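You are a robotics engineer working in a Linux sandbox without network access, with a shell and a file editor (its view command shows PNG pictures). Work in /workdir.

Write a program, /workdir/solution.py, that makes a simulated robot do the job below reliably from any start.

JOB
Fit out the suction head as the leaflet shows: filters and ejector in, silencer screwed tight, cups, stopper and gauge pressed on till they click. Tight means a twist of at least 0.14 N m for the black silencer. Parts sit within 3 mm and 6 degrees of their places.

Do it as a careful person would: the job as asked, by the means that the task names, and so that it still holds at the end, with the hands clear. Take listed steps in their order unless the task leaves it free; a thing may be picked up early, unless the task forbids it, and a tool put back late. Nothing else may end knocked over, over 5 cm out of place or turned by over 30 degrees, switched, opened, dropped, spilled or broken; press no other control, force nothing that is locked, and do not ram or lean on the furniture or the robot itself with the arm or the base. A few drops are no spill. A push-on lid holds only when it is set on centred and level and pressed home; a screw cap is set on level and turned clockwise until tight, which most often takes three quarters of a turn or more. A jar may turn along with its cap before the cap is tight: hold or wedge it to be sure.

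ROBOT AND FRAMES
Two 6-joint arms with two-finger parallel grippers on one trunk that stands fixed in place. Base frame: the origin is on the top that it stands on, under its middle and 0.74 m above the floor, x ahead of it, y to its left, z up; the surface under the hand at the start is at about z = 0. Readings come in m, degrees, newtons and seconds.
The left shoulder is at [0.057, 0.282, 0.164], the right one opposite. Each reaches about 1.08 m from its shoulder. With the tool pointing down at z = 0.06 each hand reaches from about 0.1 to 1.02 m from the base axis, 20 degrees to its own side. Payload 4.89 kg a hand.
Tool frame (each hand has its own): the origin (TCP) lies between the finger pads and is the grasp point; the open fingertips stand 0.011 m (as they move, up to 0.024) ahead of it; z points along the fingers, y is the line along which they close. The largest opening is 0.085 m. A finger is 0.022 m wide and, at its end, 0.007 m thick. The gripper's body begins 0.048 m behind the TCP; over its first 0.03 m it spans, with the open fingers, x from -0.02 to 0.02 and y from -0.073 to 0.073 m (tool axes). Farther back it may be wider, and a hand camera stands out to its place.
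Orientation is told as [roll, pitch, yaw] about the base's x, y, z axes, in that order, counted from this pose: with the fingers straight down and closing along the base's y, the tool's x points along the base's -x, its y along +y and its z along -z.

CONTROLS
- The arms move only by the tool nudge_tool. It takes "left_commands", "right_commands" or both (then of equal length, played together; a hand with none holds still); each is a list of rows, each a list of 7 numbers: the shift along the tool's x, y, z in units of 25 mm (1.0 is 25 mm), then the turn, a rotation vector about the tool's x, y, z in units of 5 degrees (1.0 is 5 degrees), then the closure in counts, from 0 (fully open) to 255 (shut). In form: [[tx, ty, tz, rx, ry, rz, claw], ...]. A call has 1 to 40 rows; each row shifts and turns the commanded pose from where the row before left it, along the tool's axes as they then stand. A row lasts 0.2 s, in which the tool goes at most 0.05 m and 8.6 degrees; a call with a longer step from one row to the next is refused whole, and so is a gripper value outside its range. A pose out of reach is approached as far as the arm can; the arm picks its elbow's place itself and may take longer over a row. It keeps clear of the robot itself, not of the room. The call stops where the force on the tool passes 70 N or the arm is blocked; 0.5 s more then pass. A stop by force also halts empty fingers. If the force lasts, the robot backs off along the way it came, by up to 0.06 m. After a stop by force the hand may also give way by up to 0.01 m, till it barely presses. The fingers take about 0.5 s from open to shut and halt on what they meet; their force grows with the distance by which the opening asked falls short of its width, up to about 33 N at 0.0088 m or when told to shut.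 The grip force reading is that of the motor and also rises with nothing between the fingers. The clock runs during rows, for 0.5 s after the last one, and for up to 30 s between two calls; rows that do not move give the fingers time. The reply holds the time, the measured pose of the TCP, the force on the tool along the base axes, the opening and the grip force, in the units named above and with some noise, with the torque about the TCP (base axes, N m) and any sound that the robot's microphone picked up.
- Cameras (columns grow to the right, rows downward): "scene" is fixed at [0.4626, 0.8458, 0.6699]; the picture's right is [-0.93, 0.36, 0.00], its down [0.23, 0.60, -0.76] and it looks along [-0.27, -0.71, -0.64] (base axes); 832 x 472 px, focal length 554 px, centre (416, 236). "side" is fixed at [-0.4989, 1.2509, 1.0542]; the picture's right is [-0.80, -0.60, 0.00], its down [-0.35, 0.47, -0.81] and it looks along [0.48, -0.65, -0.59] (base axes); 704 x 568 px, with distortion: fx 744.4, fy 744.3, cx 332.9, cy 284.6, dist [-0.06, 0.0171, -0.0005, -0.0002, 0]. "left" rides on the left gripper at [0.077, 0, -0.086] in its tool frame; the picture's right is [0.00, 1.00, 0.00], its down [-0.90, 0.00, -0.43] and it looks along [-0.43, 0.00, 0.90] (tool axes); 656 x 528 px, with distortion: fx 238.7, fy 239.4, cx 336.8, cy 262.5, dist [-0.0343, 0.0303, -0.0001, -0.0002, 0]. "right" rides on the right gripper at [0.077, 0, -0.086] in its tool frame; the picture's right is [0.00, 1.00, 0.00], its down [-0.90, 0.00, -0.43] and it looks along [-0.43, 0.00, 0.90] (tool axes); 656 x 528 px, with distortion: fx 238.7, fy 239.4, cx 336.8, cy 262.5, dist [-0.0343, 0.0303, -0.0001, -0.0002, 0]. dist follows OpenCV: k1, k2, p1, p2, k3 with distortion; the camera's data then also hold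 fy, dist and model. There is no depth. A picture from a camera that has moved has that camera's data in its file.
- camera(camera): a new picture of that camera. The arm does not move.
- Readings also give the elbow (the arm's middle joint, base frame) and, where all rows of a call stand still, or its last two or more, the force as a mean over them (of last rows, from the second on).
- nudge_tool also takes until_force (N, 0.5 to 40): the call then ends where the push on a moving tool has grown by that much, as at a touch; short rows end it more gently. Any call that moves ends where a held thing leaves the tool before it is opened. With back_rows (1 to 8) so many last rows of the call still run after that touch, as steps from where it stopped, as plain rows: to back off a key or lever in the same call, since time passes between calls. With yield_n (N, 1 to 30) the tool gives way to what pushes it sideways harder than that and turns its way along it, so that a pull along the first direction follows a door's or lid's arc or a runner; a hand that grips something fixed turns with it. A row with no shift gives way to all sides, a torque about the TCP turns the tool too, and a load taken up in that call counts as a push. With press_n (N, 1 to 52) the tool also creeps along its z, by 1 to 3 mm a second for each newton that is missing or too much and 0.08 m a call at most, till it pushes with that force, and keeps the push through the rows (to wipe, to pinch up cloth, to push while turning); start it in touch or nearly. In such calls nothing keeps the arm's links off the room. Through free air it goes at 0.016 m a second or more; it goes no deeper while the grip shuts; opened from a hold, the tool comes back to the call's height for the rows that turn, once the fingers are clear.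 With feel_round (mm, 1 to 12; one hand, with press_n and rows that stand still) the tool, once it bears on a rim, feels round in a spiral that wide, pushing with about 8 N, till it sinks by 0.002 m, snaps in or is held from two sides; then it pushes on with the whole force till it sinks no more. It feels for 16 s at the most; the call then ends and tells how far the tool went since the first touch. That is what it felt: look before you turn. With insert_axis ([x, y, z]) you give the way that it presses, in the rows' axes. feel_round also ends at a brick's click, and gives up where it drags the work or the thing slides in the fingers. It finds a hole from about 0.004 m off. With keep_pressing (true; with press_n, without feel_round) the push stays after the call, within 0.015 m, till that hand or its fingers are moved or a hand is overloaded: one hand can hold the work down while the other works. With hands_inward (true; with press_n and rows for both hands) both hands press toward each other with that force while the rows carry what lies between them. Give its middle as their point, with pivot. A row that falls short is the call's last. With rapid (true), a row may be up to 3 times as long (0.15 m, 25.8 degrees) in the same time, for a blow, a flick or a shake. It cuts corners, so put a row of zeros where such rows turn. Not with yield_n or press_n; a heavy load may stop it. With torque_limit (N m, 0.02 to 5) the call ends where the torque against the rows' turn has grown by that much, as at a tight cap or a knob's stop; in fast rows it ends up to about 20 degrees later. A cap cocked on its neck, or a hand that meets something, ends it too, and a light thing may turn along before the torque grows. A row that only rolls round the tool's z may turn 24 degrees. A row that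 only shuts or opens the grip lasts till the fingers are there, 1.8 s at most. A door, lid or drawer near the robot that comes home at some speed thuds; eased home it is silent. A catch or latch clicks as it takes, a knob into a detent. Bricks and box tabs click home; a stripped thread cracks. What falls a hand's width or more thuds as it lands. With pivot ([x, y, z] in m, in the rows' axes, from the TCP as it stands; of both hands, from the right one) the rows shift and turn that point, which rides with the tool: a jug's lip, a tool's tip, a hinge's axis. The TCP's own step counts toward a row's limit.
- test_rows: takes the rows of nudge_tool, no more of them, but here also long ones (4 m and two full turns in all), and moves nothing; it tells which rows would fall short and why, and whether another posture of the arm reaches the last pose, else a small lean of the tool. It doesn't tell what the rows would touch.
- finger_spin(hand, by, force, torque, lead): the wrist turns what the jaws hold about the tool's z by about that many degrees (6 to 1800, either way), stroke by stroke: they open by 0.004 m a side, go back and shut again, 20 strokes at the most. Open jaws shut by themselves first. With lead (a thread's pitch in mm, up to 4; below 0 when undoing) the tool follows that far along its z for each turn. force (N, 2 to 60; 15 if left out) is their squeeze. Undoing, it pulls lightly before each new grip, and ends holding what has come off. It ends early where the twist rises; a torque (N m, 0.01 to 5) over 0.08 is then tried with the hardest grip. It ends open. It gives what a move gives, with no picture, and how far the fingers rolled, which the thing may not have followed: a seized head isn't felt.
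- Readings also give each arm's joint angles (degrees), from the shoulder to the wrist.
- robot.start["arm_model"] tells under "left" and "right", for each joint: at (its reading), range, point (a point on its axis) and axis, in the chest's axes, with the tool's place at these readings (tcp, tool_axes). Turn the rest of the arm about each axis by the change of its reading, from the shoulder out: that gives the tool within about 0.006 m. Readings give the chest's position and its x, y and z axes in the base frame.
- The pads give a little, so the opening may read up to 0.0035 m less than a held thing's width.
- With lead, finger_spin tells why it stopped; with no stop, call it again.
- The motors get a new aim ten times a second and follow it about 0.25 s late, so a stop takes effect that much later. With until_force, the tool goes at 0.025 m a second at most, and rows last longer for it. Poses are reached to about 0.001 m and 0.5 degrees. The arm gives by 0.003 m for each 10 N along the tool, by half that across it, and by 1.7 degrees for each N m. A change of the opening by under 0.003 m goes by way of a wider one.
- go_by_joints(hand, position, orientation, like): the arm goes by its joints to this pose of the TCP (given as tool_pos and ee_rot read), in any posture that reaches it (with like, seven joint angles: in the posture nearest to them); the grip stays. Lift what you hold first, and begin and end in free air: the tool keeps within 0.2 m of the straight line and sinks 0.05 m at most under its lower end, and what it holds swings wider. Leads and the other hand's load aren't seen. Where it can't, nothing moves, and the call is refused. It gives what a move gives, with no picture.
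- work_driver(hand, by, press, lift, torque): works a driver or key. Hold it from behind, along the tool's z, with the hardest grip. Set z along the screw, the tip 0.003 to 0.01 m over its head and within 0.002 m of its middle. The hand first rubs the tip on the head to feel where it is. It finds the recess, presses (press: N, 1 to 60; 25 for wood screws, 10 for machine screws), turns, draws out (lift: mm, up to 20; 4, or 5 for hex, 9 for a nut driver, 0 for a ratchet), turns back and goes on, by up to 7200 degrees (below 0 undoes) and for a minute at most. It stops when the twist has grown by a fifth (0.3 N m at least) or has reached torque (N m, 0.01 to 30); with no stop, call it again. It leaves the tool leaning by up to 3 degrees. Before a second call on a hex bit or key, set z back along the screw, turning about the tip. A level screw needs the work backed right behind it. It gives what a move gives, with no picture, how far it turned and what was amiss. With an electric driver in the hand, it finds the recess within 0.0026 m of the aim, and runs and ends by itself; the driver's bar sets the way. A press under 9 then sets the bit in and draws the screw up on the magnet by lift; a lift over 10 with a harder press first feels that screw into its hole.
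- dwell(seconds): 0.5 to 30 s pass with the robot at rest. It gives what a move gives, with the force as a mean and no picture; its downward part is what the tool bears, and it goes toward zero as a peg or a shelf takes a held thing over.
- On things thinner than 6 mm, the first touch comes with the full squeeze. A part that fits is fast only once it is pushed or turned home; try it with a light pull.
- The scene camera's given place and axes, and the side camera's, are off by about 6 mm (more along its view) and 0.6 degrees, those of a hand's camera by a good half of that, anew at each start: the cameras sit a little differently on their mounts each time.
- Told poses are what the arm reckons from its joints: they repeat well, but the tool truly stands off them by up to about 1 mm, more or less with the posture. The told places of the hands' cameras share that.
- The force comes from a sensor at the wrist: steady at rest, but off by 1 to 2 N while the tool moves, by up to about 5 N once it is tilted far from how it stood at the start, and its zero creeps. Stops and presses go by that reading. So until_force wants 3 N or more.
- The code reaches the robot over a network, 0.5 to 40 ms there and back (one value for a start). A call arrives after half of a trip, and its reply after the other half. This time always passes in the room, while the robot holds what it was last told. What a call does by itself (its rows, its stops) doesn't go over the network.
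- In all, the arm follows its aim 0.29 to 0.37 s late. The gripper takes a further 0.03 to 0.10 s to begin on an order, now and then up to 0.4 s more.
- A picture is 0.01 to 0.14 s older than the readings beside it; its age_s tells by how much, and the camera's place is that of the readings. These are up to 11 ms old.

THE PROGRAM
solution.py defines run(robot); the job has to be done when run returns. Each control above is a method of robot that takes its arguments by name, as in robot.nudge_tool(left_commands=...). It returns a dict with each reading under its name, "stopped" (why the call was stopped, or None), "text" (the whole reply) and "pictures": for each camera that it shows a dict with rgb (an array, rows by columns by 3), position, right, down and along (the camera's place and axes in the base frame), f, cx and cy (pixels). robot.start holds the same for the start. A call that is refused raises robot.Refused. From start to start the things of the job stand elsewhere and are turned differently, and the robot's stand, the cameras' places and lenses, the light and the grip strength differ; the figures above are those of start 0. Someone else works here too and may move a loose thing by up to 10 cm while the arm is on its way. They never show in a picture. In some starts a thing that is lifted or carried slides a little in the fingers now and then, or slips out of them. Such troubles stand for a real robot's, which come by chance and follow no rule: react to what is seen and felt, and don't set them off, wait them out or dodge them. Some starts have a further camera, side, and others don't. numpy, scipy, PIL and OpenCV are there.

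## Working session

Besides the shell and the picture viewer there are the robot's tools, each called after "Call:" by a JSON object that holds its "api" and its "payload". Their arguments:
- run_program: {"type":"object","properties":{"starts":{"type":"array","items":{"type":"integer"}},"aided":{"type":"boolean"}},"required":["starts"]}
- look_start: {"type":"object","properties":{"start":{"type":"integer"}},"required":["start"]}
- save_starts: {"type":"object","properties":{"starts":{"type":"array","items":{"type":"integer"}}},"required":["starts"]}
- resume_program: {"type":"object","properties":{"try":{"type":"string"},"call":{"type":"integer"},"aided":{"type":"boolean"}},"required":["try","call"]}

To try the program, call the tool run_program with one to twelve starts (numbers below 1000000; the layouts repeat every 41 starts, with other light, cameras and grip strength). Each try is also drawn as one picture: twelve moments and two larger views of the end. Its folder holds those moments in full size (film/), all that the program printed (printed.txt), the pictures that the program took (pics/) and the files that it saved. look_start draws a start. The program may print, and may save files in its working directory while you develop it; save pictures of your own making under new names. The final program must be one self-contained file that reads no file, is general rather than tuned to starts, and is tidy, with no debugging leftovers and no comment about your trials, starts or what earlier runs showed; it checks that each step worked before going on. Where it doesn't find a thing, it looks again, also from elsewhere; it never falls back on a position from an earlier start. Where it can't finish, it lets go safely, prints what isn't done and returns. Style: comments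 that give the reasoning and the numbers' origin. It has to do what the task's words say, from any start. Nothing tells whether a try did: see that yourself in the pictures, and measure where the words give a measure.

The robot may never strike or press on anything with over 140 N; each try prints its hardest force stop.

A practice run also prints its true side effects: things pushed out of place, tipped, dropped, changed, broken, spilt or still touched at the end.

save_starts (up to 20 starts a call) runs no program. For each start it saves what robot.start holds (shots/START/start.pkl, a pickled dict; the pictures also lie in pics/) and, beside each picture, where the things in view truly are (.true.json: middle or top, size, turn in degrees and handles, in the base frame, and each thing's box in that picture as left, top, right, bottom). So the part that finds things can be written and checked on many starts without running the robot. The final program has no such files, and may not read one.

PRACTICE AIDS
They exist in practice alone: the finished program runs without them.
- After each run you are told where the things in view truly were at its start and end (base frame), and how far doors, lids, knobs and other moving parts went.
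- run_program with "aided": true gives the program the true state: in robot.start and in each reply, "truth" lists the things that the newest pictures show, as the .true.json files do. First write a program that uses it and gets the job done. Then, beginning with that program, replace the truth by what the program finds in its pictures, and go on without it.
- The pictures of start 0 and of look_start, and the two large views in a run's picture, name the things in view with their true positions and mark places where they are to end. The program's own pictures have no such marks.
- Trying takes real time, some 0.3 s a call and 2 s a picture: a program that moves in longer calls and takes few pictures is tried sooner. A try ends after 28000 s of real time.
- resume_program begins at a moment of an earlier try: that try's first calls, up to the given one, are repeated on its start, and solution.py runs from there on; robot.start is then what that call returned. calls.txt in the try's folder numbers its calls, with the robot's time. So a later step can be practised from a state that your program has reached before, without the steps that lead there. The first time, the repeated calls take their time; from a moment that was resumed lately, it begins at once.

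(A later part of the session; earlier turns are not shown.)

```bash
cd /workdir && cat src/c_arm.py src/d_plan.py
```

```text
# ---------------------------------------------------------------------- arms

DOWN = np.diag([-1.0, 1, -1])       # the tool's axes when its three angles read 0
JOINT_RANGE = np.array([(-170, -95, 2, -66, -170, -175), (170, 112, 164, 273, 170, 175)])
FOOT = np.array([0.06, -0.42, 0.164])       # where the right arm's first two axes meet
UPPER, FORE, ASIDE, WRIST, HAND = 0.425, 0.392, 0.134, 0.1, 0.242       # from its arm_model


class Chain:
    """An arm's kinematics, elbow up. The left arm is the right one's mirror image."""

    def __init__(self, side):
        self.mirror = np.array([1, -side, 1])

    def forward(self, joints):
        """The tool's pose, and the links as (start, end, radius)."""
        q = np.radians(joints)
        out, aside = heading(joints[0]), heading(joints[0] + 90)

        def lean(by):
            return np.sin(by) * out + np.cos(by) * UP

        elbow = FOOT + UPPER * lean(q[1])
        knuckle = elbow + FORE * lean(q[1] + q[2])
        ahead = lean(q[1] + q[2] - q[3] + np.pi / 2)
        wrist = knuckle + ASIDE * aside + WRIST * ahead
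        z = np.cos(q[4]) * aside - np.sin(q[4]) * lean(q[1] + q[2] - q[3])
        x = -ahead * np.cos(q[5]) - cross(z, ahead) * np.sin(q[5])
        # The upper arm stands 0.138 m aside; the joints' housings overhang by about their radius.
        links = [(FOOT - 0.07 * UP, FOOT + 0.065 * UP, 0.062), (FOOT, FOOT + 0.205 * aside, 0.062),
                 (FOOT + 0.138 * aside, elbow + 0.138 * aside, 0.056), (elbow, elbow + 0.205 * aside, 0.062),
                 (elbow, knuckle, 0.046), (knuckle - 0.05 * aside, knuckle + ASIDE * aside, 0.042),
                 (wrist - (WRIST + 0.055) * ahead, wrist, 0.042), (wrist - 0.055 * z, wrist + (HAND - 0.1) * z, 0.042)]
        axes = np.column_stack([x, cross(z, x), z]) * np.outer(self.mirror, self.mirror)
        return (Pose((wrist + HAND * z) * self.mirror, axes),
                [(start * self.mirror, end * self.mirror, radius) for start, end, radius in links])

    def inverse(self, pose):
        """The joint angles for a pose, or None where it is out of reach."""
        x, _, z = (pose.R * np.outer(self.mirror, self.mirror)).T
        wrist = pose.p * self.mirror - HAND * z - FOOT
        if np.hypot(*wrist[:2]) < 1.5 * ASIDE:
            return None
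        first = np.degrees(np.arctan2(wrist[1], wrist[0]) - np.arcsin(ASIDE / np.hypot(*wrist[:2])))
        out, aside = heading(first), heading(first + 90)
        ahead = unit(cross(z, aside))
        far, high = (wrist - WRIST * ahead) @ out, (wrist - WRIST * ahead)[2]
        bend = np.arccos(np.clip((far ** 2 + high ** 2 - UPPER ** 2 - FORE ** 2) / (2 * UPPER * FORE), -1, 1))
        second = np.arctan2(far, high) - np.arctan2(FORE * np.sin(bend), UPPER + FORE * np.cos(bend))
        joints = np.r_[first, np.degrees([second, bend, second + bend - np.arctan2(-ahead[2], ahead @ out),
                                          np.arccos(z @ aside), np.arctan2(-x @ cross(z, ahead), -x @ ahead)])]
        # Keep off the stops, from folding up, and from where two axes line up and the arm whirls.
        inside = (joints > JOINT_RANGE[0] + 3).all() and (joints < JOINT_RANGE[1] - 3).all()
        return joints if inside and 15 < joints[2] < 157 and 20 < joints[4] < 160 else None

    def leeway(self, joints):
        """By how much the hand keeps further than 30 mm from its own arm.

        That is about where the robot begins to refuse a pose. The forearm may be 15 mm nearer.
        """
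        pose, links = self.forward(joints)
        hand, (middles, radii) = pose.to_world(GRIPPER), balls(links[5:])
        points, radii = np.vstack([hand, middles]), np.r_[np.zeros(len(hand)), radii]
        near = min((rod(*link).distance(points) - radii).min() for link in links[:3])
        return min(near, rod(*links[4]).distance(hand).min() + 0.015) - 0.03

    def reach(self, pose):
        """Like inverse, but also None where the hand comes too near its own arm."""
        joints = self.inverse(pose)
        return joints if joints is not None and self.leeway(joints) > 0 else None

    def room(self, path, solids, hand):
        """The least clearance, up to 0.04 m, of the links and these points of the hand on a path."""
        poses, links = zip(*map(self.forward, path))
        middles, radii = balls([link for posture in links for link in posture[2:]])
        points = np.vstack([pose.to_world(hand) for pose in poses])
        return min((clearance(solids, middles, 0.11) - radii).min(), clearance(solids, points, 0.04).min())

    def sweep(self, stops):
        """Joint angles from stop to stop, close enough together for one row each."""
        path = []
        for start, end in zip(stops, stops[1:]):
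            poses = [self.forward(joints)[0] for joints in np.linspace(start, end, 9)]
            count = 8 * max(row_count(a, b, ROW) for a, b in zip(poses, poses[1:]))
            path += list(np.linspace(start, end, int(count) + 2)[1:])
        return path


def balls(links):
    """Middles and radii of balls that fill the links."""
    middles, radii = [], []
    for start, end, radius in links:
        length = np.sqrt((end - start) @ (end - start))
        count = int(length / 0.04) + 1
        along = 0.6 * radius + (length - 1.2 * radius) * np.arange(count) / max(count - 1, 1)
        middles.append(start + along[:, None] * (end - start) / length)
        radii += [radius] * count
    return np.vstack(middles), np.array(radii)


ROW = 0.045     # the longest step, a tenth under the limit; 8 degrees go with it


def twist(start, end):
    """The rotation vector from one pose to another, in the first one's axes, in degrees."""
    return Rotation.from_matrix(start.R.T @ end.R).as_rotvec(degrees=True)


def row_count(start, end, step):
    return max(np.linalg.norm(end.p - start.p) / step, np.linalg.norm(twist(start, end)) / 8 * ROW / step)


def line(start, end, step):
    count = int(row_count(start, end, step)) + 1
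    spin = twist(start, end)
    return [Pose(start.p + share * (end.p - start.p), start.R @ turn(spin, share))
            for share in np.arange(1, count + 1) / count]


class Setback(Exception):
    """Something did not work this time, and may be tried again."""


class Arm(Chain):
    """One arm. Each move starts from the measured pose, so errors do not add up."""
    WIDE = 0.085

    def __init__(self, robot, name, side):
        super().__init__(side)
        self.robot, self.name, self.side = robot, name, side
        self.camera = Camera()
        self.head = None            # the head as this arm reckons places
        self.opening = self.WIDE    # what the fingers are told; 0 is the full squeeze
        self.held = None            # the part in the fingers, in the tool's frame
        self.heard = ""
        self.refused = []           # poses that the robot would not take
        # Beside the work and above it, and clear of the right-hand wall.
        self.rest = Pose(np.array([0.40, 0.46 * side, 0.28]), DOWN)
        self.read(robot.start)

    def read(self, reply):
        def reading(key):
            return np.array(reply[f"{self.name}_{key}"])

        self.pose = Pose(reading("tool_pos"), Rotation.from_euler("xyz", reading("ee_rot"), True).as_matrix() @ DOWN)
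        self.joints = np.delete(reading("joint angles"), 2)     # the third reading is a dummy
        self.gap, self.force = float(reading("finger_gap")), reading("wrist_force")
        self.heard += str(reply.get("heard", ""))
        return reply

    def solids(self, joints, margin=0.015):
        """The arm as an obstacle. The robot keeps more distance from it than from its mast."""
        pose, links = self.forward(joints)
        return ([rod(start, end, radius + margin) for start, end, radius in links]
                + [box(pose, (-66, -85, -125), (112, 85, 35))])

    def hand(self):
        """Points on the gripper, as it is and as it will be, and on what it holds."""
        if self.held:
            return np.vstack([PALM, finger_points(self.gap), self.held.rims()])
        return np.vstack([PALM, finger_points(self.gap), finger_points(self.opening)])

    def rows(self, poses):
        claw = 255 * (1 - self.opening / self.WIDE)
        return [[*map(float, start.to_local(end.p) / 0.025), *map(float, twist(start, end) / 5), float(claw)]
                for start, end in zip([self.pose] + poses, poses)]

    def can_follow(self, poses):
        """Ask the robot. It takes 40 rows, but long ones, so the poses are thinned out."""
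        poses = poses[::-(len(poses) // 40 + 1)][::-1]
        reply = self.robot.test_rows(**{self.name + "_commands": self.rows(poses)})
        return not any("fall short" in key for key in reply)

    def follow(self, poses, **options):
        """Go through the poses; returns whether the call was stopped on the way."""
        rows = self.rows(poses)
        for first in range(0, len(rows), 40):
            reply = self.read(self.robot.nudge_tool(**{self.name + "_commands": rows[first:first + 40]}, **options))
            if reply["stopped"]:
                return True
        return False

    def glide(self, poses):
        """Move through free air. Two more rows at the end let the lagging arm settle."""
        if self.follow(poses + 2 * poses[-1:]) or np.linalg.norm(self.pose.p - poses[-1].p) > 0.015:
            raise Setback(f"the {self.name} arm was stopped on its way")

    def slide(self, goal, step=0.02):
        self.glide(line(self.pose, goal, step))

    def feel(self, goal, force, step):
        """Go straight for the goal, and return whether that force was met before it."""
        return self.follow(line(self.pose, goal, step) + [goal], until_force=force)

    def set_fingers(self, opening):
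        self.opening = opening
        self.follow([self.pose])

    def route(self, goal, solids):
        """A clear way to the goal, by the joints: direct, or higher up, or by way of a hub."""
        hand, end = self.hand(), self.inverse(goal)
        if end is None:
            return None
        # The way need not be clearer than its ends.
        margin = min(0.015, 0.7 * self.room([self.joints, end], solids, hand))
        leeway = min(0, self.leeway(self.joints), self.leeway(end)) - 2 * MM
        hubs = [[]] + [[Pose(np.array([x, y * self.side, z]), DOWN)]
                       for x, y, z in ((0.34, 0.2, 0.2), (0.40, 0.46, 0.28), (0.34, 0.0, 0.3))]
        for hub, rise in itertools.product(hubs, (0, 0.04, 0.1, 0.18)):
            over = [self.pose.moved(rise * UP), *hub, goal.moved(rise * UP)] if rise else hub
            stops = [self.joints] + [self.reach(pose) for pose in over] + [end]
            if all(stop is not None for stop in stops):
                path = self.sweep(stops)
                if self.room(path, solids, hand) >= margin and min(map(self.leeway, path)) > leeway:
                    poses = [self.forward(joints)[0] for joints in path]
                    if self.can_follow(poses):
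                        return poses
        return None

    def travel(self, goal, solids):
        try:
            poses = self.route(goal, solids)
            if poses is None:
                raise Setback(f"the {self.name} arm found no clear way")
            self.glide(poses)
        except Setback:
            if not self.has_lost():
                self.refused.append(goal)
            raise

    def has_lost(self):
        return self.held is not None and self.gap < self.held.kind.width / 2

    def was_refused(self, pose):
        return any(np.linalg.norm(pose.p - other.p) < 0.03 and np.linalg.norm(twist(pose, other)) < 20
                   for other in self.refused)


# ------------------------------------------------------------------ planning

TRAVEL_HEIGHT = 0.1     # for the lowest point in transit; the fitted silencer's top is at 0.079
PLAYS = (14 * MM, 7 * MM)       # how much wider than the part the fingers open; the second if crowded

Plan = namedtuple("Plan", "cost arm hold play pick goal")


@functools.lru_cache(None)
def holds(kind, lean, centred):
    """Ways to hold a part that leans so far from the fingers' line, each with its cost.

    A long line of contact keeps the part from turning between the pads.
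    """
    axis = np.array([np.sin(np.radians(lean)), 0, -np.cos(np.radians(lean))])
    low, high = kind.grip
    along, found = np.outer(np.linspace(low - high, high - low, 41) / 2, axis), []
    for aside, depth in itertools.product([0] if centred else (0, -4, 4, -7, 7), (3, 4.5, 6, 8, 10, 12)):
        middle = np.array([aside * MM, 0, -depth * MM])
        on_pad = (np.abs((middle + along)[:, 0]) < 10 * MM) & ((middle + along)[:, 2] < -0.5 * MM)
        contact = on_pad.mean() * (high - low)
        if contact > 6 * MM:
            centre = middle + tip_reach(kind.width) * UP + (kind.length - low - high) / 2 * axis
            found.append(((max(16 * MM - contact, 0) / (8 * MM)) ** 2 + (aside / 7) ** 2, Part(kind, centre, axis)))
    return found


def stances(part, lean):
    """The tool's axes all round a part, and what their tilt costs. The pads close about level."""
    level = unit(cross(UP, part.axis)) if abs(part.axis[2]) < 0.999 else across(part.axis)
    frame = np.column_stack([cross(part.axis, level), level, -part.axis])
    axes = frame @ turn(-UP, np.arange(0, 360, 15)[:, None]) @ turn(Y, lean)
    tilts = np.degrees(np.arccos(np.clip(-axes[:, 2, 2], -1, 1)))
    usable = (tilts < 62) & (np.abs(axes[:, 2, 1]) < 0.3)
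    return axes[usable], ((tilts / 35) ** 2 + 15 * axes[:, 2, 1] ** 2)[usable]


def lifted(pose, by):
    """The pose raised along the pads' faces, so that they slide past the part."""
    way = UP - pose.R[:, 1] * pose.R[2, 1]
    return pose.moved(way * by / way[2])


def hover(pose, part):
    """The pose above this one at which the fingers and the part are at travelling height."""
    return lifted(pose, TRAVEL_HEIGHT - min(part.rims()[:, 2].min(), pose.p[2] - 0.02))


def aligned(pose, hold, goal):
    """The pose, changed as little as will do to bring the held part onto its goal."""
    axes = Rotation.align_vectors([goal.axis], [pose.R @ hold.axis])[0].as_matrix() @ pose.R
    return Pose(goal.centre - axes @ hold.centre, axes)


def crowding(room, wanted):
    """The cost of having less room than wanted."""
    return np.where(room > wanted / 10, 3 * (1 - np.minimum(room / wanted, 1)) ** 2, np.inf)


class Site:
    """A place at which a part is picked or put, and what it costs each arm to stand there.

    Obstacles rise from the bench, so a gripper that is clear down there is clear above it.
    wanted is the room that the fingers should have, and slack what may be added to it.
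    """

    def __init__(self, part, solids, others, wanted, slack):
        self.part, self.solids, self.others, self.wanted, self.slack = part, solids, others, wanted, slack
        self.stances, self.postures, self.crowdings = {}, {}, {}

    def around(self, lean):
        if lean not in self.stances:
            self.stances[lean] = stances(self.part, lean)
        return self.stances[lean]

    def posture(self, arm, pose):
        """The cost of the arm's links, from down at the part to travelling height."""
        above = hover(pose, self.part)
        path = [arm.inverse(pose), arm.inverse(above)]
        if path[0] is None or path[1] is None or arm.was_refused(above) or min(map(arm.leeway, path)) < 0:
            return np.inf
        solids = self.solids + self.others[arm]
        room = min(arm.room(path[:1], solids, -0.1 * UP[None]), arm.room(path[1:], solids, PALM))
        # An unwound wrist and a short reach make for short ways and small errors.
        return (crowding(room, 0.04) * (1 if room > 0.015 else np.inf) + 0.3 * (path[0][5] / 150) ** 2
                + np.linalg.norm(pose.p - FOOT * arm.mirror) ** 2)

    def crowded(self, hold, play, axes):
        """For each of the tool's axes, the cost of what stands near the fingers and the palm."""
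        key = (*hold.centre, *hold.axis, play)
        if key not in self.crowdings:
            places, costs = self.part.centre - axes @ hold.centre, np.zeros(len(axes))
            for points, wanted in ((finger_points(hold.kind.width), self.wanted), (PALM, 0.015),
                                   (finger_points(hold.kind.width + play), self.wanted)):
                free = np.isfinite(costs)
                if free.any():
                    points = places[free, None] + points @ axes[free].transpose(0, 2, 1)
                    room = clearance(self.solids, points, wanted).min(1) + self.slack
                    costs[free] = np.maximum(costs[free], crowding(room, wanted))
            self.crowdings[key] = costs
        return self.crowdings[key]

    def best(self, hold, play, arm, limit=np.inf):
        """The least cost of this hold here and the tool's pose for it, if that is under the limit."""
        lean, best = round(np.degrees(np.arctan2(hold.axis[0], -hold.axis[2])), 1), (np.inf, None)
        axes, costs = self.around(lean)
        if any(cost + self.postures.get((arm, lean, i), 0) < limit for i, cost in enumerate(costs)):
            costs = costs + self.crowded(hold, play, axes)
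            for i in np.argsort(costs):
                if costs[i] + 0.1 < limit:      # the links cost at least that
                    pose = Pose(self.part.centre - axes[i] @ hold.centre, axes[i])
                    # Holds differ by too little to matter to the links, so those are checked once.
                    if (arm, lean, i) not in self.postures:
                        self.postures[arm, lean, i] = self.posture(arm, pose)
                    if costs[i] + self.postures[arm, lean, i] < limit:
                        best = limit, _ = costs[i] + self.postures[arm, lean, i], pose
        return best


def plan_move(source, target, arms, centred=False, limit=np.inf):
    """The cheapest way under the limit to take a part from one site to another in one grip, or None.

    arms gives each arm's own cost. Holds are tried in the order of the least they can cost.
    """
    options = []
    for lean in [0] if centred else range(-180, 180, 15):
        tilts = [site.around(lean)[1] for site in (source, target)]
        if len(tilts[0]) and len(tilts[1]):
            options += [(cost + tilts[0].min() + tilts[1].min(), cost, tilts[1].min(), hold)
                        for cost, hold in holds(source.part.kind, lean, centred)]
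    best = Plan(limit, *[None] * 5)
    for least, cost, put_tilt, hold in sorted(options, key=lambda option: option[0]):
        if least + 1 > best.cost:       # the links and the crowding hardly ever cost less than 1
            break
        for arm, (extra, play) in itertools.product(arms, enumerate(PLAYS)):
            total = cost + extra + arms[arm]
            pick_cost, pick = source.best(hold, play, arm, best.cost - total - put_tilt)
            if pick:
                total += pick_cost + target.best(hold, PLAYS[1], arm, best.cost - total - pick_cost)[0]
                if total < best.cost:
                    best = Plan(total, arm, hold, play, pick, target.part)
    return best if best.arm else None
```

```bash
cd /workdir && cat src/e_bench.py
```

```text
# Ways for the camera to look, in the tool's axes: along the fingers, 28 degrees towards them,
# and as far to each side. Any two are about 30 degrees apart and clear of the open fingers.
SIGHTS = unit(np.array([(0, 0, 1), (-0.47, 0, 0.88), (-0.2, 0.47, 0.86), (-0.2, -0.47, 0.86)]))


class Bench:
    """What is known of the bench, and the planning that needs it."""
    CREDIBLE = 0.25     # parts fit by 0.3 to 0.9 and shadows seldom by this much
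    AWKWARD = 11        # a plan that costs more has next to no room or hold

    def __init__(self, arms):
        self.arms = arms
        self.head = None
        self.screens = []       # tall things: walls, leaflet and bin
        self.supports = []      # what parts may lie on: head and trays
        self.loose = []         # parts seen and hunches, the best fitting first
        self.fitted = {}        # by kind and port

    def bounds(self):
        """The corners of the bench top, which reaches 0.65 m to each side of the head."""
        return np.array([0.02, self.head.p[1] - 0.64]), self.head.p[:2] + [0.43, 0.64]

    def seat(self, kind, port, head):
        return resting(kind, head.to_world([*PORTS[port, :2], kind.seat]))

    def open_ports(self, kind):
        return [port for port in dict(STEPS)[kind] if (kind, port) not in self.fitted]

    def port_under(self, part):
        """The open port in which the part stands, though perhaps not yet home; or None."""
        for port in self.open_ports(part.kind):
            off = part.centre - self.seat(part.kind, port, self.head).centre
            if np.hypot(*off[:2]) < 3 * MM and abs(off[2]) < 7 * MM and angle(part.axis, UP) < 12:
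                return port
        return None

    def note(self, parts):
        """Take in parts just seen. A credible one takes the place of what was known there."""
        for new in sorted(parts, key=lambda part: part.fit):
            there = [old for old in self.loose if (new.contains(old.centre) or old.contains(new.centre))
                     and (new.kind is old.kind or new.fit > old.fit + 0.3)]
            if new.fit > self.CREDIBLE or not there:
                self.loose = [old for old in self.loose if not any(old is part for part in there)] + [new]
        self.loose.sort(key=lambda part: -part.fit)

    def forget(self, part):
        self.loose = [other for other in self.loose if other is not part]

    def solids(self, without=None):
        parts = [part for part in self.loose if part.fit > self.CREDIBLE and self.open_ports(part.kind)
                 and not (without and without.contains(part.centre))]
        return (TRUNK + self.screens + self.supports
                + [solid for part in parts + list(self.fitted.values()) for solid in part.solids()])

    def other(self, arm):
        return self.arms[1 - self.arms.index(arm)]

    def parked(self, arm):
        """The other arm, where it rests while this one works."""
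        other = self.other(arm)
        return other.solids(other.inverse(other.rest))

    def viewpoints(self, arm, spot, distance, like):
        """Two clear poses from which the arm's camera sees the spot, or None.

        Best are those at about that distance, with the tool upright and turned like these axes.
        """
        solids, hand = self.solids() + self.parked(arm), np.vstack([PALM, finger_points(arm.WIDE)])
        screens = [solid for solid in solids if solid.distance(spot) > 3 * MM]
        options = []
        for yaw, pitch, extra in itertools.product(range(0, 360, 30), (0, 25, -20, 45), (0, 0.03, 0.08)):
            axes = turn(UP, yaw) @ turn(Y, pitch) @ DOWN
            options.append((abs(pitch) / 20 + angle(axes[:, 1], like[:, 1]) / 120 + extra / 0.04, axes, distance + extra))
        for strict, (_, axes, far) in itertools.product((True, False), sorted(options, key=lambda option: option[0])):
            poses = []
            for way in SIGHTS @ axes.T:
                pose = Pose(spot - far * way - axes @ LENS, axes)
                hidden = clearance(screens, spot - np.outer(np.arange(0.015, far, 0.006), way), 0.01).min() < 3 * MM
                if way[2] < -0.6 and not (strict and hidden) and not arm.was_refused(pose):
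                    joints = arm.reach(pose)
                    if joints is not None and arm.room([joints], solids, hand) > 0.02:
                        poses.append(pose)
                if len(poses) == 2:
                    return poses
        return None

    def site(self, part, without, slack=0.0):
        """The fingers want less room at a port, whose place is known better than a loose part's."""
        wanted = 7 * MM if self.port_under(part) is None else 4 * MM
        return Site(part, self.solids(without), {arm: self.parked(arm) for arm in self.arms}, wanted, slack)

    def plan_fitting(self, part, arms, origin=None, limit=np.inf):
        """The best way to a free port, or None. A silencer is held on the axis that it turns about."""
        source, best = self.site(part, origin or part), None
        for port in self.open_ports(part.kind):
            if limit > 5:       # anything cheaper is good enough
                target = self.site(self.seat(part.kind, port, self.head), origin or part)
                plan = plan_move(source, target, arms, part.kind.fixing == "screw", limit)
                if plan:
                    best, limit = plan._replace(goal=port), plan.cost
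        return best

    def free_spots(self, near, without):
        """A few places on the bare bench with room to work in, the nearest first."""
        spots = grid(np.arange(0.2, 0.5, 0.02), np.arange(-0.5, 0.5, 0.02), [0])
        room = np.min([solid.distance(spots + 2 * MM * UP) for solid in self.solids(without)], axis=0)
        costs = np.linalg.norm(spots - near, axis=1) + 8 * np.maximum(0.06 - room, 0)
        costs += 3 * np.maximum(0.3 - np.hypot(spots[:, 0] - FOOT[0], np.abs(spots[:, 1]) + FOOT[1]), 0)
        costs[(room < 0.03) | (np.abs(spots[:, 1] - self.head.p[1]) > 0.58)] = np.inf
        for _ in range(5):
            if np.isfinite(costs.min()):
                spot = spots[costs.argmin()]
                costs[np.linalg.norm(spots - spot, axis=1) < 0.08] = np.inf
                yield spot

    def plan_turning(self, part, arms):
        """A way to set the part down elsewhere, standing or else lying, from where it can go on."""
        source, anyone = self.site(part, part), dict.fromkeys(self.arms, 0)
        if not plan_move(source, source, arms):
            return None
        spots, headings = list(self.free_spots(part.centre, part)), ring(1, 8)
        lying = [tilted(way, min(part.kind.rests, key=lambda tilt: abs(tilt - 90))) for way in headings]
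        if part.axis[2] < -0.5:
            # Upside down: let go just over the bench and well past its balance, it falls on its side.
            plans = (plan_move(source, self.site(resting(part.kind, spot + 5 * MM * UP, tilted(way, 115)), part), arms)
                     for spot, way in itertools.product(spots, headings))
            return next(filter(None, plans), None)
        for axes in ([UP], lying):
            for spot, axis in itertools.product(spots, axes):
                target = self.site(resting(part.kind, spot, axis), part)
                plan = plan_move(source, target, arms)
                if plan and (self.plan_fitting(target.part, anyone, part) if axis is UP
                             else self.goes_on(target, part)):
                    return plan
        return None

    def goes_on(self, site, origin):
        """Whether a part that lies at this site can be stood up, on the spot or on its port."""
        anyone, part = dict.fromkeys(self.arms, 0), site.part
        standing = self.site(resting(part.kind, part.centre * [1, 1, 0]), origin)
        return bool(plan_move(site, standing, anyone, limit=self.AWKWARD)
                    or self.plan_fitting(part, anyone, origin, self.AWKWARD))

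    def plan(self, part, arms):
        """A plan whose goal is a port or, where that is awkward or impossible, another place."""
        direct = self.plan_fitting(part, arms)
        if direct and direct.cost < self.AWKWARD:
            return direct
        detour = self.plan_turning(part, arms)
        return detour if detour and (not direct or detour.cost < direct.cost - 1) else direct
```

```bash
cd /workdir && cat src/f_job.py
```

```text
# ------------------------------------------------------------------- the job

# Survey poses for the left hand, mirrored for the right: x, y, z and pitch. Between them they
# see all of the bench twice, and they stay above and before anything that stands on it.
SURVEY = ((0.40, 0.46, 0.28, 0), (0.36, 0.50, 0.24, 25), (0.50, 0.38, 0.30, 0), (0.42, 0.15, 0.26, 0),
          (0.25, 0.12, 0.26, 0), (0.33, 0.30, 0.24, 20))
# Calibration poses: yaw, shift along the head, and height. Opposite yaws tell the camera's offset
# from the head's place, the shifts its roll from the head's yaw, the heights its tilt.
CALIBRATION = ((-90, 0.06, 0.13), (-90, -0.06, 0.19), (0, -0.06, 0.19), (0, 0.06, 0.13),
               (90, 0.06, 0.19), (90, -0.06, 0.13), (180, -0.06, 0.13), (180, 0.06, 0.19))
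CLOSE, FAR = 0.16, 0.27         # the camera's distance to judge a part, and to search
GIVE = 0.3 * MM                 # how far the arm yields to each newton


class Stuck(Exception):
    """The job cannot be finished."""


class Job:
    def __init__(self, robot):
        self.robot = robot
        self.arms = [Arm(robot, "left", 1), Arm(robot, "right", -1)]
        self.bench = Bench(self.arms)
        self.active = self.arms[0]
        self.lost = None            # where a part was last, before it was moved or fell
        self.unsearched = []        # where to look next for a missing part
        self.sweeps = 0             # how often the bench has been searched in this step
        self.failures = []          # where a part was not to be seen or had, in this step

    # Moving and looking

    def go(self, arm, pose):
        """One arm works at a time, while the other rests."""
        other = self.bench.other(arm)
        if np.linalg.norm(other.pose.p - other.rest.p) > 0.02:
            self.active = other
            other.travel(other.rest, self.bench.solids() + arm.solids(arm.joints))
        self.active = arm
        arm.travel(pose, self.bench.solids() + other.solids(other.joints))

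    def picture(self, arm):
        other = self.bench.other(arm)
        return View(self.robot.camera(camera=arm.name)["pictures"][arm.name], arm.camera, arm.pose, arm.gap,
                    TRUNK + arm.solids(arm.joints, 0)[:4] + other.solids(other.joints, 0),
                    () if arm.held else self.bench.screens)

    def pictures(self, arm, poses):
        """From as many of the poses as the arm can get to."""
        views = []
        for pose in poses:
            try:
                self.go(arm, pose)
                views.append(self.picture(arm))
            except Setback:
                self.recover()
        return views

    def look_at(self, spot, distance, first, like=DOWN):
        for arm in (first, self.bench.other(first)):
            poses = self.bench.viewpoints(arm, spot, distance, like)
            if poses:
                arm.opening = arm.WIDE
                views = self.pictures(arm, poses)
                if len(views) == 2:
                    return views
        raise Setback("there is no place to look from")

    def scan(self, views, spot, span, kinds=KINDS):
        """Bring the list of parts up to date round the spot; returns those seen."""
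        bench, (low, high) = self.bench, self.bench.bounds()
        for part in bench.loose:
            # One that does not show where it should has gone, never was there, or is just hidden.
            middle = part.centre[None]
            if any(view.sees(middle)[0] > 0.9 and np.linalg.norm(part.centre - spot) < 1.5 * span
                   and max(vote([view], colour, middle)[0] for colour in part.kind.pieces) < 0.1 for view in views):
                bench.forget(part)
                bench.note([part._replace(fit=HUNCH)])
        seats = [bench.seat(kind, port, self.head_for(views)) for kind in kinds for port in bench.open_ports(kind)]
        parts = [seated(views, seat) for seat in seats if np.abs(seat.centre - spot).max() < span]
        parts = [part for part in parts if part.fit > 0.45 and bench.port_under(part) is not None]
        return parts + find_parts(views, kinds, bench.supports, np.maximum(spot[:2] - span, low),
                                  np.minimum(spot[:2] + span, high), parts + list(bench.fitted.values()), 0.55)

    def head_for(self, views):
        return next(arm.head for arm in self.arms if arm.camera is views[0].camera)

    # Getting to know the bench

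    def survey(self):
        bench, views = self.bench, []
        for arm in self.arms:
            # The hands start over the leaflet: back and up first, then aside.
            arm.slide(Pose(np.array([arm.pose.p[0] - 0.1, arm.pose.p[1], 0.36]), DOWN), ROW)
            arm.travel(arm.rest, TRUNK)
        for shift in np.array([(0, 0, 0), (-0.03, -0.06, -0.02)]):
            for arm in self.arms:
                views += self.pictures(arm, [Pose(([x, y, z] + shift) * [1, arm.side, 1], turn(Y, pitch) @ DOWN)
                                             for x, y, z, pitch in SURVEY])
            bench.head = find_head(views)
            if bench.head:
                break
        else:
            raise Stuck("the suction head is not in sight")
        self.map_furniture(views)
        for arm in self.arms:
            views += self.calibrate(arm)
        bench.head = arm.head
        self.map_furniture(views)
        bench.supports += find_trays(views, bench.head)
        bench.note(find_parts(views, KINDS, bench.supports, *bench.bounds(), [], 0.5))

    def map_furniture(self, views):
        """Each thing found is masked in the pictures, since its colours would mislead."""
        bench = self.bench
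        bench.screens, bench.supports = [], head_solids(bench.head)
        for find in (lambda: wall_solids(bench.head), lambda: find_leaflet(views, bench.head), lambda: find_bin(views)):
            bench.screens += find()
            for view in views:
                view.aim(bench.screens)

    def calibrate(self, arm):
        views = []
        for offset in (0.05, 0.08):     # the camera is 0.077 m behind the fingers
            poses = [Pose(self.bench.head.p + offset * heading(yaw) + [0, shift, height], turn(UP, yaw) @ DOWN)
                     for yaw, shift, height in CALIBRATION]
            poses = [pose for pose in poses if arm.reach(pose) is not None]
            views += self.pictures(arm, sorted(poses, key=lambda pose: arm.inverse(pose)[5]))
            arm.head = calibrate(arm.camera, views, self.bench.head)
            if arm.head:
                return views
        raise Stuck(f"the {arm.name} camera cannot make out the head's bores")

    # Finding a part

    def plan_sweep(self, near):
        """Cover the bench in cells that one look takes in, outward from this place."""
        low, high = self.bench.bounds()
        spots = grid(np.linspace(low[0] + 0.11, high[0] - 0.1, 3), np.linspace(low[1] + 0.11, high[1] - 0.11, 6), [0.015])
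        self.unsearched = sorted(spots[clearance(self.bench.screens + TRUNK, spots, 0.01) > 0],
                                 key=lambda spot: np.linalg.norm(spot - near))
        self.sweeps += 1

    def nearer(self, spot):
        """The arm on that side of the bench; in the middle, the one at work."""
        return self.active if abs(spot[1]) < 0.12 else self.arms[int(spot[1] < 0)]

    def failures_at(self, part):
        return sum(np.linalg.norm(part.centre - spot) < 0.015 for spot in self.failures)

    def search(self, spot):
        """Look over the bench round a spot. Each sweep looks from another side."""
        try:
            views = self.look_at(spot, FAR, self.nearer(spot), turn(UP, 90 * self.sweeps) @ DOWN)
        except Setback:
            return
        self.bench.note(self.scan(views, spot, 0.14))

    def candidate(self, kind):
        """The part to go for next, searching if none is known."""
        def cost(part):
            """Sure parts first, and of those the lying ones, while the head is still open."""
            return (self.failures_at(part) + 6 * max(0.45 - part.fit, 0) + 0.3 * (part.axis[2] > 0.7)
                    + np.linalg.norm(part.centre - self.active.pose.p))

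        if self.lost is not None:
            self.search(self.lost * [1, 1, 0] + 0.015 * UP)
        while True:
            # What has failed twice has to wait till the bench has been searched for others.
            patience = 2 * (1 + self.sweeps - bool(self.unsearched))
            parts = [part for part in self.bench.loose if part.kind is kind and self.failures_at(part) < patience]
            near, self.lost = self.active.pose.p if self.lost is None else self.lost, None
            if parts:
                return min(parts, key=cost)
            if self.unsearched:
                self.search(self.unsearched.pop(0))
            elif self.sweeps < 3:
                self.plan_sweep(near)
            else:
                raise Stuck(f"no further {kind.name} is to be found")

    def inspect(self, kind):
        """A part of this kind as seen from close by just now."""
        bench = self.bench
        while True:
            part = self.candidate(kind)
            site = bench.site(part, part, 2 * MM)
            rough = plan_move(site, site, {arm: 0.3 * (arm is not self.active) for arm in self.arms})
            self.failures.append(part.centre)
            views = (self.look_at(part.centre, CLOSE, rough.arm, rough.pick.R) if rough
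                     else self.look_at(part.centre, CLOSE, self.nearer(part.centre)))
            bench.forget(part)
            bench.note([seen for seen in self.scan(views, part.centre, 0.06) if seen.fit > bench.CREDIBLE])
            for seen in sorted(bench.loose, key=lambda seen: np.linalg.norm(seen.centre - part.centre)):
                if seen.kind is kind and np.linalg.norm(seen.centre - part.centre) < 0.03:
                    bench.forget(seen)
                    if bench.port_under(seen) is None:
                        seen = identify(kind, views, seen.centre, bench.supports)
                    if seen.fit > bench.CREDIBLE:
                        bench.note([seen])
                        return seen
            self.failures.append(part.centre)
            if part.fit > 0.4:      # it has been moved, and will not be far
                self.lost = part.centre

    # Handling it

    def grip(self, part, plan):
        arm, kind, solids = plan.arm, part.kind, self.bench.solids()
        arm.opening = kind.width + plan.play
        lower = lifted(plan.pick, 0.05)
        joints = arm.inverse(lower)
        clear = joints is not None and arm.room([joints], solids, arm.hand()) > 0.015
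        self.go(arm, lower if clear else hover(plan.pick, part))
        if arm.feel(plan.pick, 5, 0.005):
            if np.linalg.norm(arm.pose.p - plan.pick.p) > 3 * MM:
                raise Setback(f"the fingers met something beside the {kind.name}")
            arm.slide(lifted(arm.pose, 3 * MM))
        arm.set_fingers(0)
        if abs(arm.gap - kind.width) > 0.2 * kind.width + 2 * MM:
            raise Setback(f"the fingers did not close on the {kind.name}")
        # The pads centre the part and square it up.
        seen = part.to_local(arm.pose)
        arm.held = Part(kind, seen.centre * [1, 0, 1], unit(seen.axis * [1, 0, 1]))
        self.bench.forget(part)

    def check_hold(self, arm):
        """See whether the part has slid or turned between the pads.

        Only a clear picture of another pose overrules the old one. A thin part lies too deep in
        the pads' shade for that, and has to find its way by feel.
        """
        if arm.held.kind.width < 14 * MM:
            return
        held, view = arm.held.to_world(arm.pose), self.picture(arm)
        outlines = Outlines(held.kind, [view], held.centre, 12 * MM)
        starts = [Part(held.kind, held.centre - drop * UP, turn(arm.pose.R[:, 1], lean) @ held.axis)
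                  for drop in (0, 5 * MM) for lean in (0, -15, 15)]
        parts, scores = outlines.fit(starts, np.array([1, 0.3, 2]) * MM, (10, 1), np.r_[COARSE[3:], FINE], arm.pose)
        seen = outlines.rated(parts[scores.argmax()])
        if seen.fit > 0.45 and scores.max() > 1.15 * outlines.fit([held], 0.4 * MM, 1, FINE, arm.pose)[1][0]:
            seen = seen.to_local(arm.pose)
            arm.held = Part(held.kind, seen.centre * [1, 0, 1], unit(seen.axis * [1, 0, 1]))

    def bring(self, arm, goal):
        """Carry the part over its goal, and return the pose that puts it there."""
        # The hold is never quite as planned, and fingers that touch down a little early do no harm.
        pose = self.bench.site(goal, None, 2.5 * MM).best(arm.held, PLAYS[1], arm)[1]
        if pose is None:
            raise Setback(f"the {goal.kind.name} cannot be put there as it is held")
        self.go(arm, hover(pose, goal))
        self.check_hold(arm)
        return aligned(pose, arm.held, goal)

    def let_go(self, arm, zero):
        """Take the load off first, or the fingers would jump forward as they open."""
        part = arm.held.to_world(arm.pose)
        if arm.force[2] > zero + 2:
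            arm.follow([arm.pose.moved((arm.force[2] - zero - 1) * GIVE * UP)])
        arm.held = None
        arm.set_fingers(arm.gap + PLAYS[1])
        arm.slide(hover(arm.pose, part))

    def set_down(self, arm, goal):
        pose = self.bring(arm, goal)
        arm.slide(pose.moved(0.025 * UP))
        zero = arm.force[2]
        arm.feel(pose.moved(0.006 * UP), 3, 0.004) or arm.feel(pose.moved(-6 * MM * UP), 3, 0.0015)
        self.bench.note([goal._replace(fit=1.0)])
        self.let_go(arm, zero)

    def insert(self, arm, port):
        """Lower the part into its port, feeling round for the way in if it meets the rim."""
        kind = arm.held.kind
        pose = self.bring(arm, self.bench.seat(kind, port, arm.head))
        if kind.fixing == "screw" and (angle(arm.held.axis, -UP) > 4 or abs(arm.held.centre[0]) > 3 * MM):
            raise Setback("the silencer has slid off the fingers' axis")
        inside = max([kind.seat + kind.rim] + [part.at(part.kind.length)[2]
                                               for (_, at), part in self.bench.fitted.items() if at == port])
        arm.slide(pose.moved((inside - kind.seat + 7 * MM) * UP))
        zero, arm.heard = arm.force[2], ""

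        def entered():
            """A thread begins 5 mm over the seat and a catch lower; a rim is 11 mm over it or more."""
            return arm.pose.p[2] < pose.p[2] + 7 * MM or "snap" in arm.heard

        arm.feel(pose.moved(-3 * MM * UP), 4, 0.002)
        for width in (4, 6):
            if not entered():
                arm.follow([arm.pose] * 5, press_n=12, feel_round=width, insert_axis=list(map(float, -arm.pose.R[2])))
        if not entered():
            raise Setback(f"the {kind.name} did not find its way in")
        self.fasten(arm, pose, zero)

    def fasten(self, arm, pose, zero):
        """Press or screw home what is held in its port, and let go. pose is the tool's once it is home."""
        kind = arm.held.kind
        if kind.fixing == "screw":
            return self.screw(arm, pose)
        for force in (15, 25) if kind.fixing == "click" else ():        # a catch takes at 4 to 8 N
            if "snap" not in arm.heard:
                arm.feel(arm.pose.moved((pose.p[2] - arm.pose.p[2] - (force + 15) * GIVE) * UP), force, 0.001)
        if kind.fixing == "click" and "snap" not in arm.heard:
            # It may have clicked before, unheard. Then it holds against a light pull.
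            if not arm.feel(arm.pose.moved(10 * MM * UP), 4, 0.001):
                raise Setback(f"the {kind.name} does not click")
        self.let_go(arm, zero)

    def screw(self, arm, pose):
        """Turn the silencer till it is tight: 0.2 N m leaves a margin over the 0.14 asked for."""
        held, arm.held, tight, rolled = arm.held, None, False, 0
        for _ in range(4):      # three turns of its 1.5 mm thread bring it home
            if not tight:
                reply = arm.read(self.robot.finger_spin(hand=arm.name, by=720, force=20, torque=0.2, lead=1.5))
                tight = "torque asked for" in (reply["stopped"] or "")
                rolled += reply.get("fingers rolled", 0)
        arm.opening = arm.gap
        if tight and rolled < 360 and arm.pose.p[2] > pose.p[2] + 2 * MM:
            arm.read(self.robot.finger_spin(hand=arm.name, by=-720, force=30, lead=-1.5))
            arm.set_fingers(0)
            arm.held = held
            raise Setback("the silencer has jammed high on its thread")
        arm.slide(hover(arm.pose, held.to_world(pose)))
        if not tight:
            self.bench.note([held.to_world(pose)._replace(fit=1.0)])
            raise Setback("the silencer does not get tight")

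    def sits(self, views, kind, port):
        """Whether the pictures show the part down in its place, to 2.5 mm and 5 degrees."""
        seat = self.bench.seat(kind, port, self.head_for(views))
        seen = seated(views, seat)
        if kind.fixing == "drop":       # nothing was felt to take hold, and it might lie across the port
            rival = identify(kind, views, seat.centre, self.bench.supports)
            if rival.fit > seen.fit and self.bench.port_under(rival) != port:
                return False
        return seen.fit > 0.3 and angle(seen.axis, UP) < 5 and np.linalg.norm(seen.centre - seat.centre) < 2.5 * MM

    def confirm(self, kind, port, views):
        """Enter the part as fitted if these views, or else two more, show it so."""
        bench, seat = self.bench, self.bench.seat(kind, port, self.bench.head)
        if not (views and self.sits(views, kind, port)):
            bench.fitted[kind, port] = seat         # as an obstacle
            try:
                views = self.look_at(seat.centre, CLOSE, self.active, self.active.pose.R)
            finally:
                del bench.fitted[kind, port]
            if not self.sits(views, kind, port):
                seen = [part for part in self.scan(views, seat.centre, 0.08, [kind]) if part.fit > bench.CREDIBLE]
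                bench.note(seen)
                self.lost = None if seen else seat.centre
                raise Setback(f"the {kind.name} does not sit in its place")
        bench.fitted[kind, port] = seat
        bench.loose = [part for part in bench.loose if not seat.contains(part.centre)]

    def fit_one(self, kind):
        bench, part = self.bench, self.inspect(kind)
        costs = {arm: 1.5 * (arm is not self.active) for arm in self.arms}
        port = bench.port_under(part)
        if port is not None and kind.fixing == "drop" and self.failures_at(part) < 2:
            return self.confirm(kind, port, [])
        if port is not None and kind.fixing != "drop":
            # It may be fast already, so it is not pulled out but pressed or turned where it is.
            part = bench.seat(kind, port, bench.head).moved((part.at(0)[2] - kind.seat) * UP)
            plan = plan_move(*[bench.site(part, part)] * 2, costs, kind.fixing == "screw")
        else:
            port, plan = None, bench.plan(part, costs)
        if plan is None:
            raise Setback(f"there is no way to grip that {kind.name}")
        arm = plan.arm
        self.grip(part, plan)
        if port is not None:
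            arm.heard = ""
            self.fasten(arm, aligned(arm.pose, arm.held, bench.seat(kind, port, arm.head)), arm.force[2])
        else:
            arm.slide(hover(plan.pick, part))
            if isinstance(plan.goal, Part):
                return self.set_down(arm, plan.goal)
            port = plan.goal
            self.insert(arm, port)
        self.confirm(kind, port, [] if kind.fixing == "drop" else [self.picture(arm)])

    def recover(self):
        """Bring the working hand back to free air, empty."""
        arm, bench = self.active, self.bench
        if arm.has_lost():
            arm.held, self.lost = None, arm.pose.p
        if not arm.held and not arm.opening:
            arm.set_fingers(min(arm.gap + 2 * PLAYS[0], arm.WIDE))
        if arm.pose.p[2] < TRAVEL_HEIGHT + 0.04:
            arm.feel(lifted(arm.pose, TRAVEL_HEIGHT + 0.04 - arm.pose.p[2]), 20, 0.005)
        if arm.held:
            kind, spots = arm.held.kind, list(bench.free_spots(arm.pose.p * [1, 1, 0], None))
            # Standing if possible, else lying, else just as it is held.
            for axis, spot in itertools.product([UP, X, Y, -X, -Y, arm.pose.R @ arm.held.axis], spots):
                goal = resting(kind, spot, axis)
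                if bench.site(goal, None, 2.5 * MM).best(arm.held, PLAYS[1], arm)[1]:
                    return self.set_down(arm, goal)

    def attempt(self, action, *arguments):
        """Do it; after a setback, get ready to go on."""
        try:
            return action(*arguments)
        except Setback as setback:
            print(f"Setback: {setback}.")
        for _ in range(3):
            try:
                return self.recover()
            except Setback as setback:
                print(f"Setback: {setback}.")

    def do_steps(self):
        for kind, ports in STEPS:
            self.unsearched, self.sweeps, self.failures = [], 0, []
            for _ in range(3 * len(ports) + 10):
                if self.bench.open_ports(kind):
                    self.attempt(self.fit_one, kind)
            if self.bench.open_ports(kind):
                raise Stuck(f"a {kind.name} could not be fitted")

    def review(self):
        """Look at all that shows on the head once more: a later step may have upset it."""
        bench = self.bench
        for ports in ((END_PORT, PLAIN_PORT, BRASS_PORT), (3, 4, 5, 6, 7, 8)):
            middle = bench.head.to_world([*PORTS[list(ports), :2].mean(0), 0.06])
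            views = self.look_at(middle, CLOSE + 0.03, self.active)
            for kind, port in list(bench.fitted):
                if port in ports and kind.fixing != "drop":
                    self.attempt(self.confirm, kind, port, views)

    def work(self):
        self.survey()
        self.do_steps()
        self.attempt(self.review)
        self.do_steps()

    def finish(self):
        self.attempt(self.recover)
        self.attempt(self.go, self.active, self.active.rest)
        left = [f"{len(self.bench.open_ports(kind))} x {kind.name}" for kind in KINDS if self.bench.open_ports(kind)]
        print("Not done: " + ", ".join(left) + "." if left else "Done: all parts are fitted.")


def run(robot):
    job = Job(robot)
    try:
        job.work()
    except (Stuck, Setback, robot.Refused) as reason:
        print(f"Giving up: {reason}.")
    job.finish()
```

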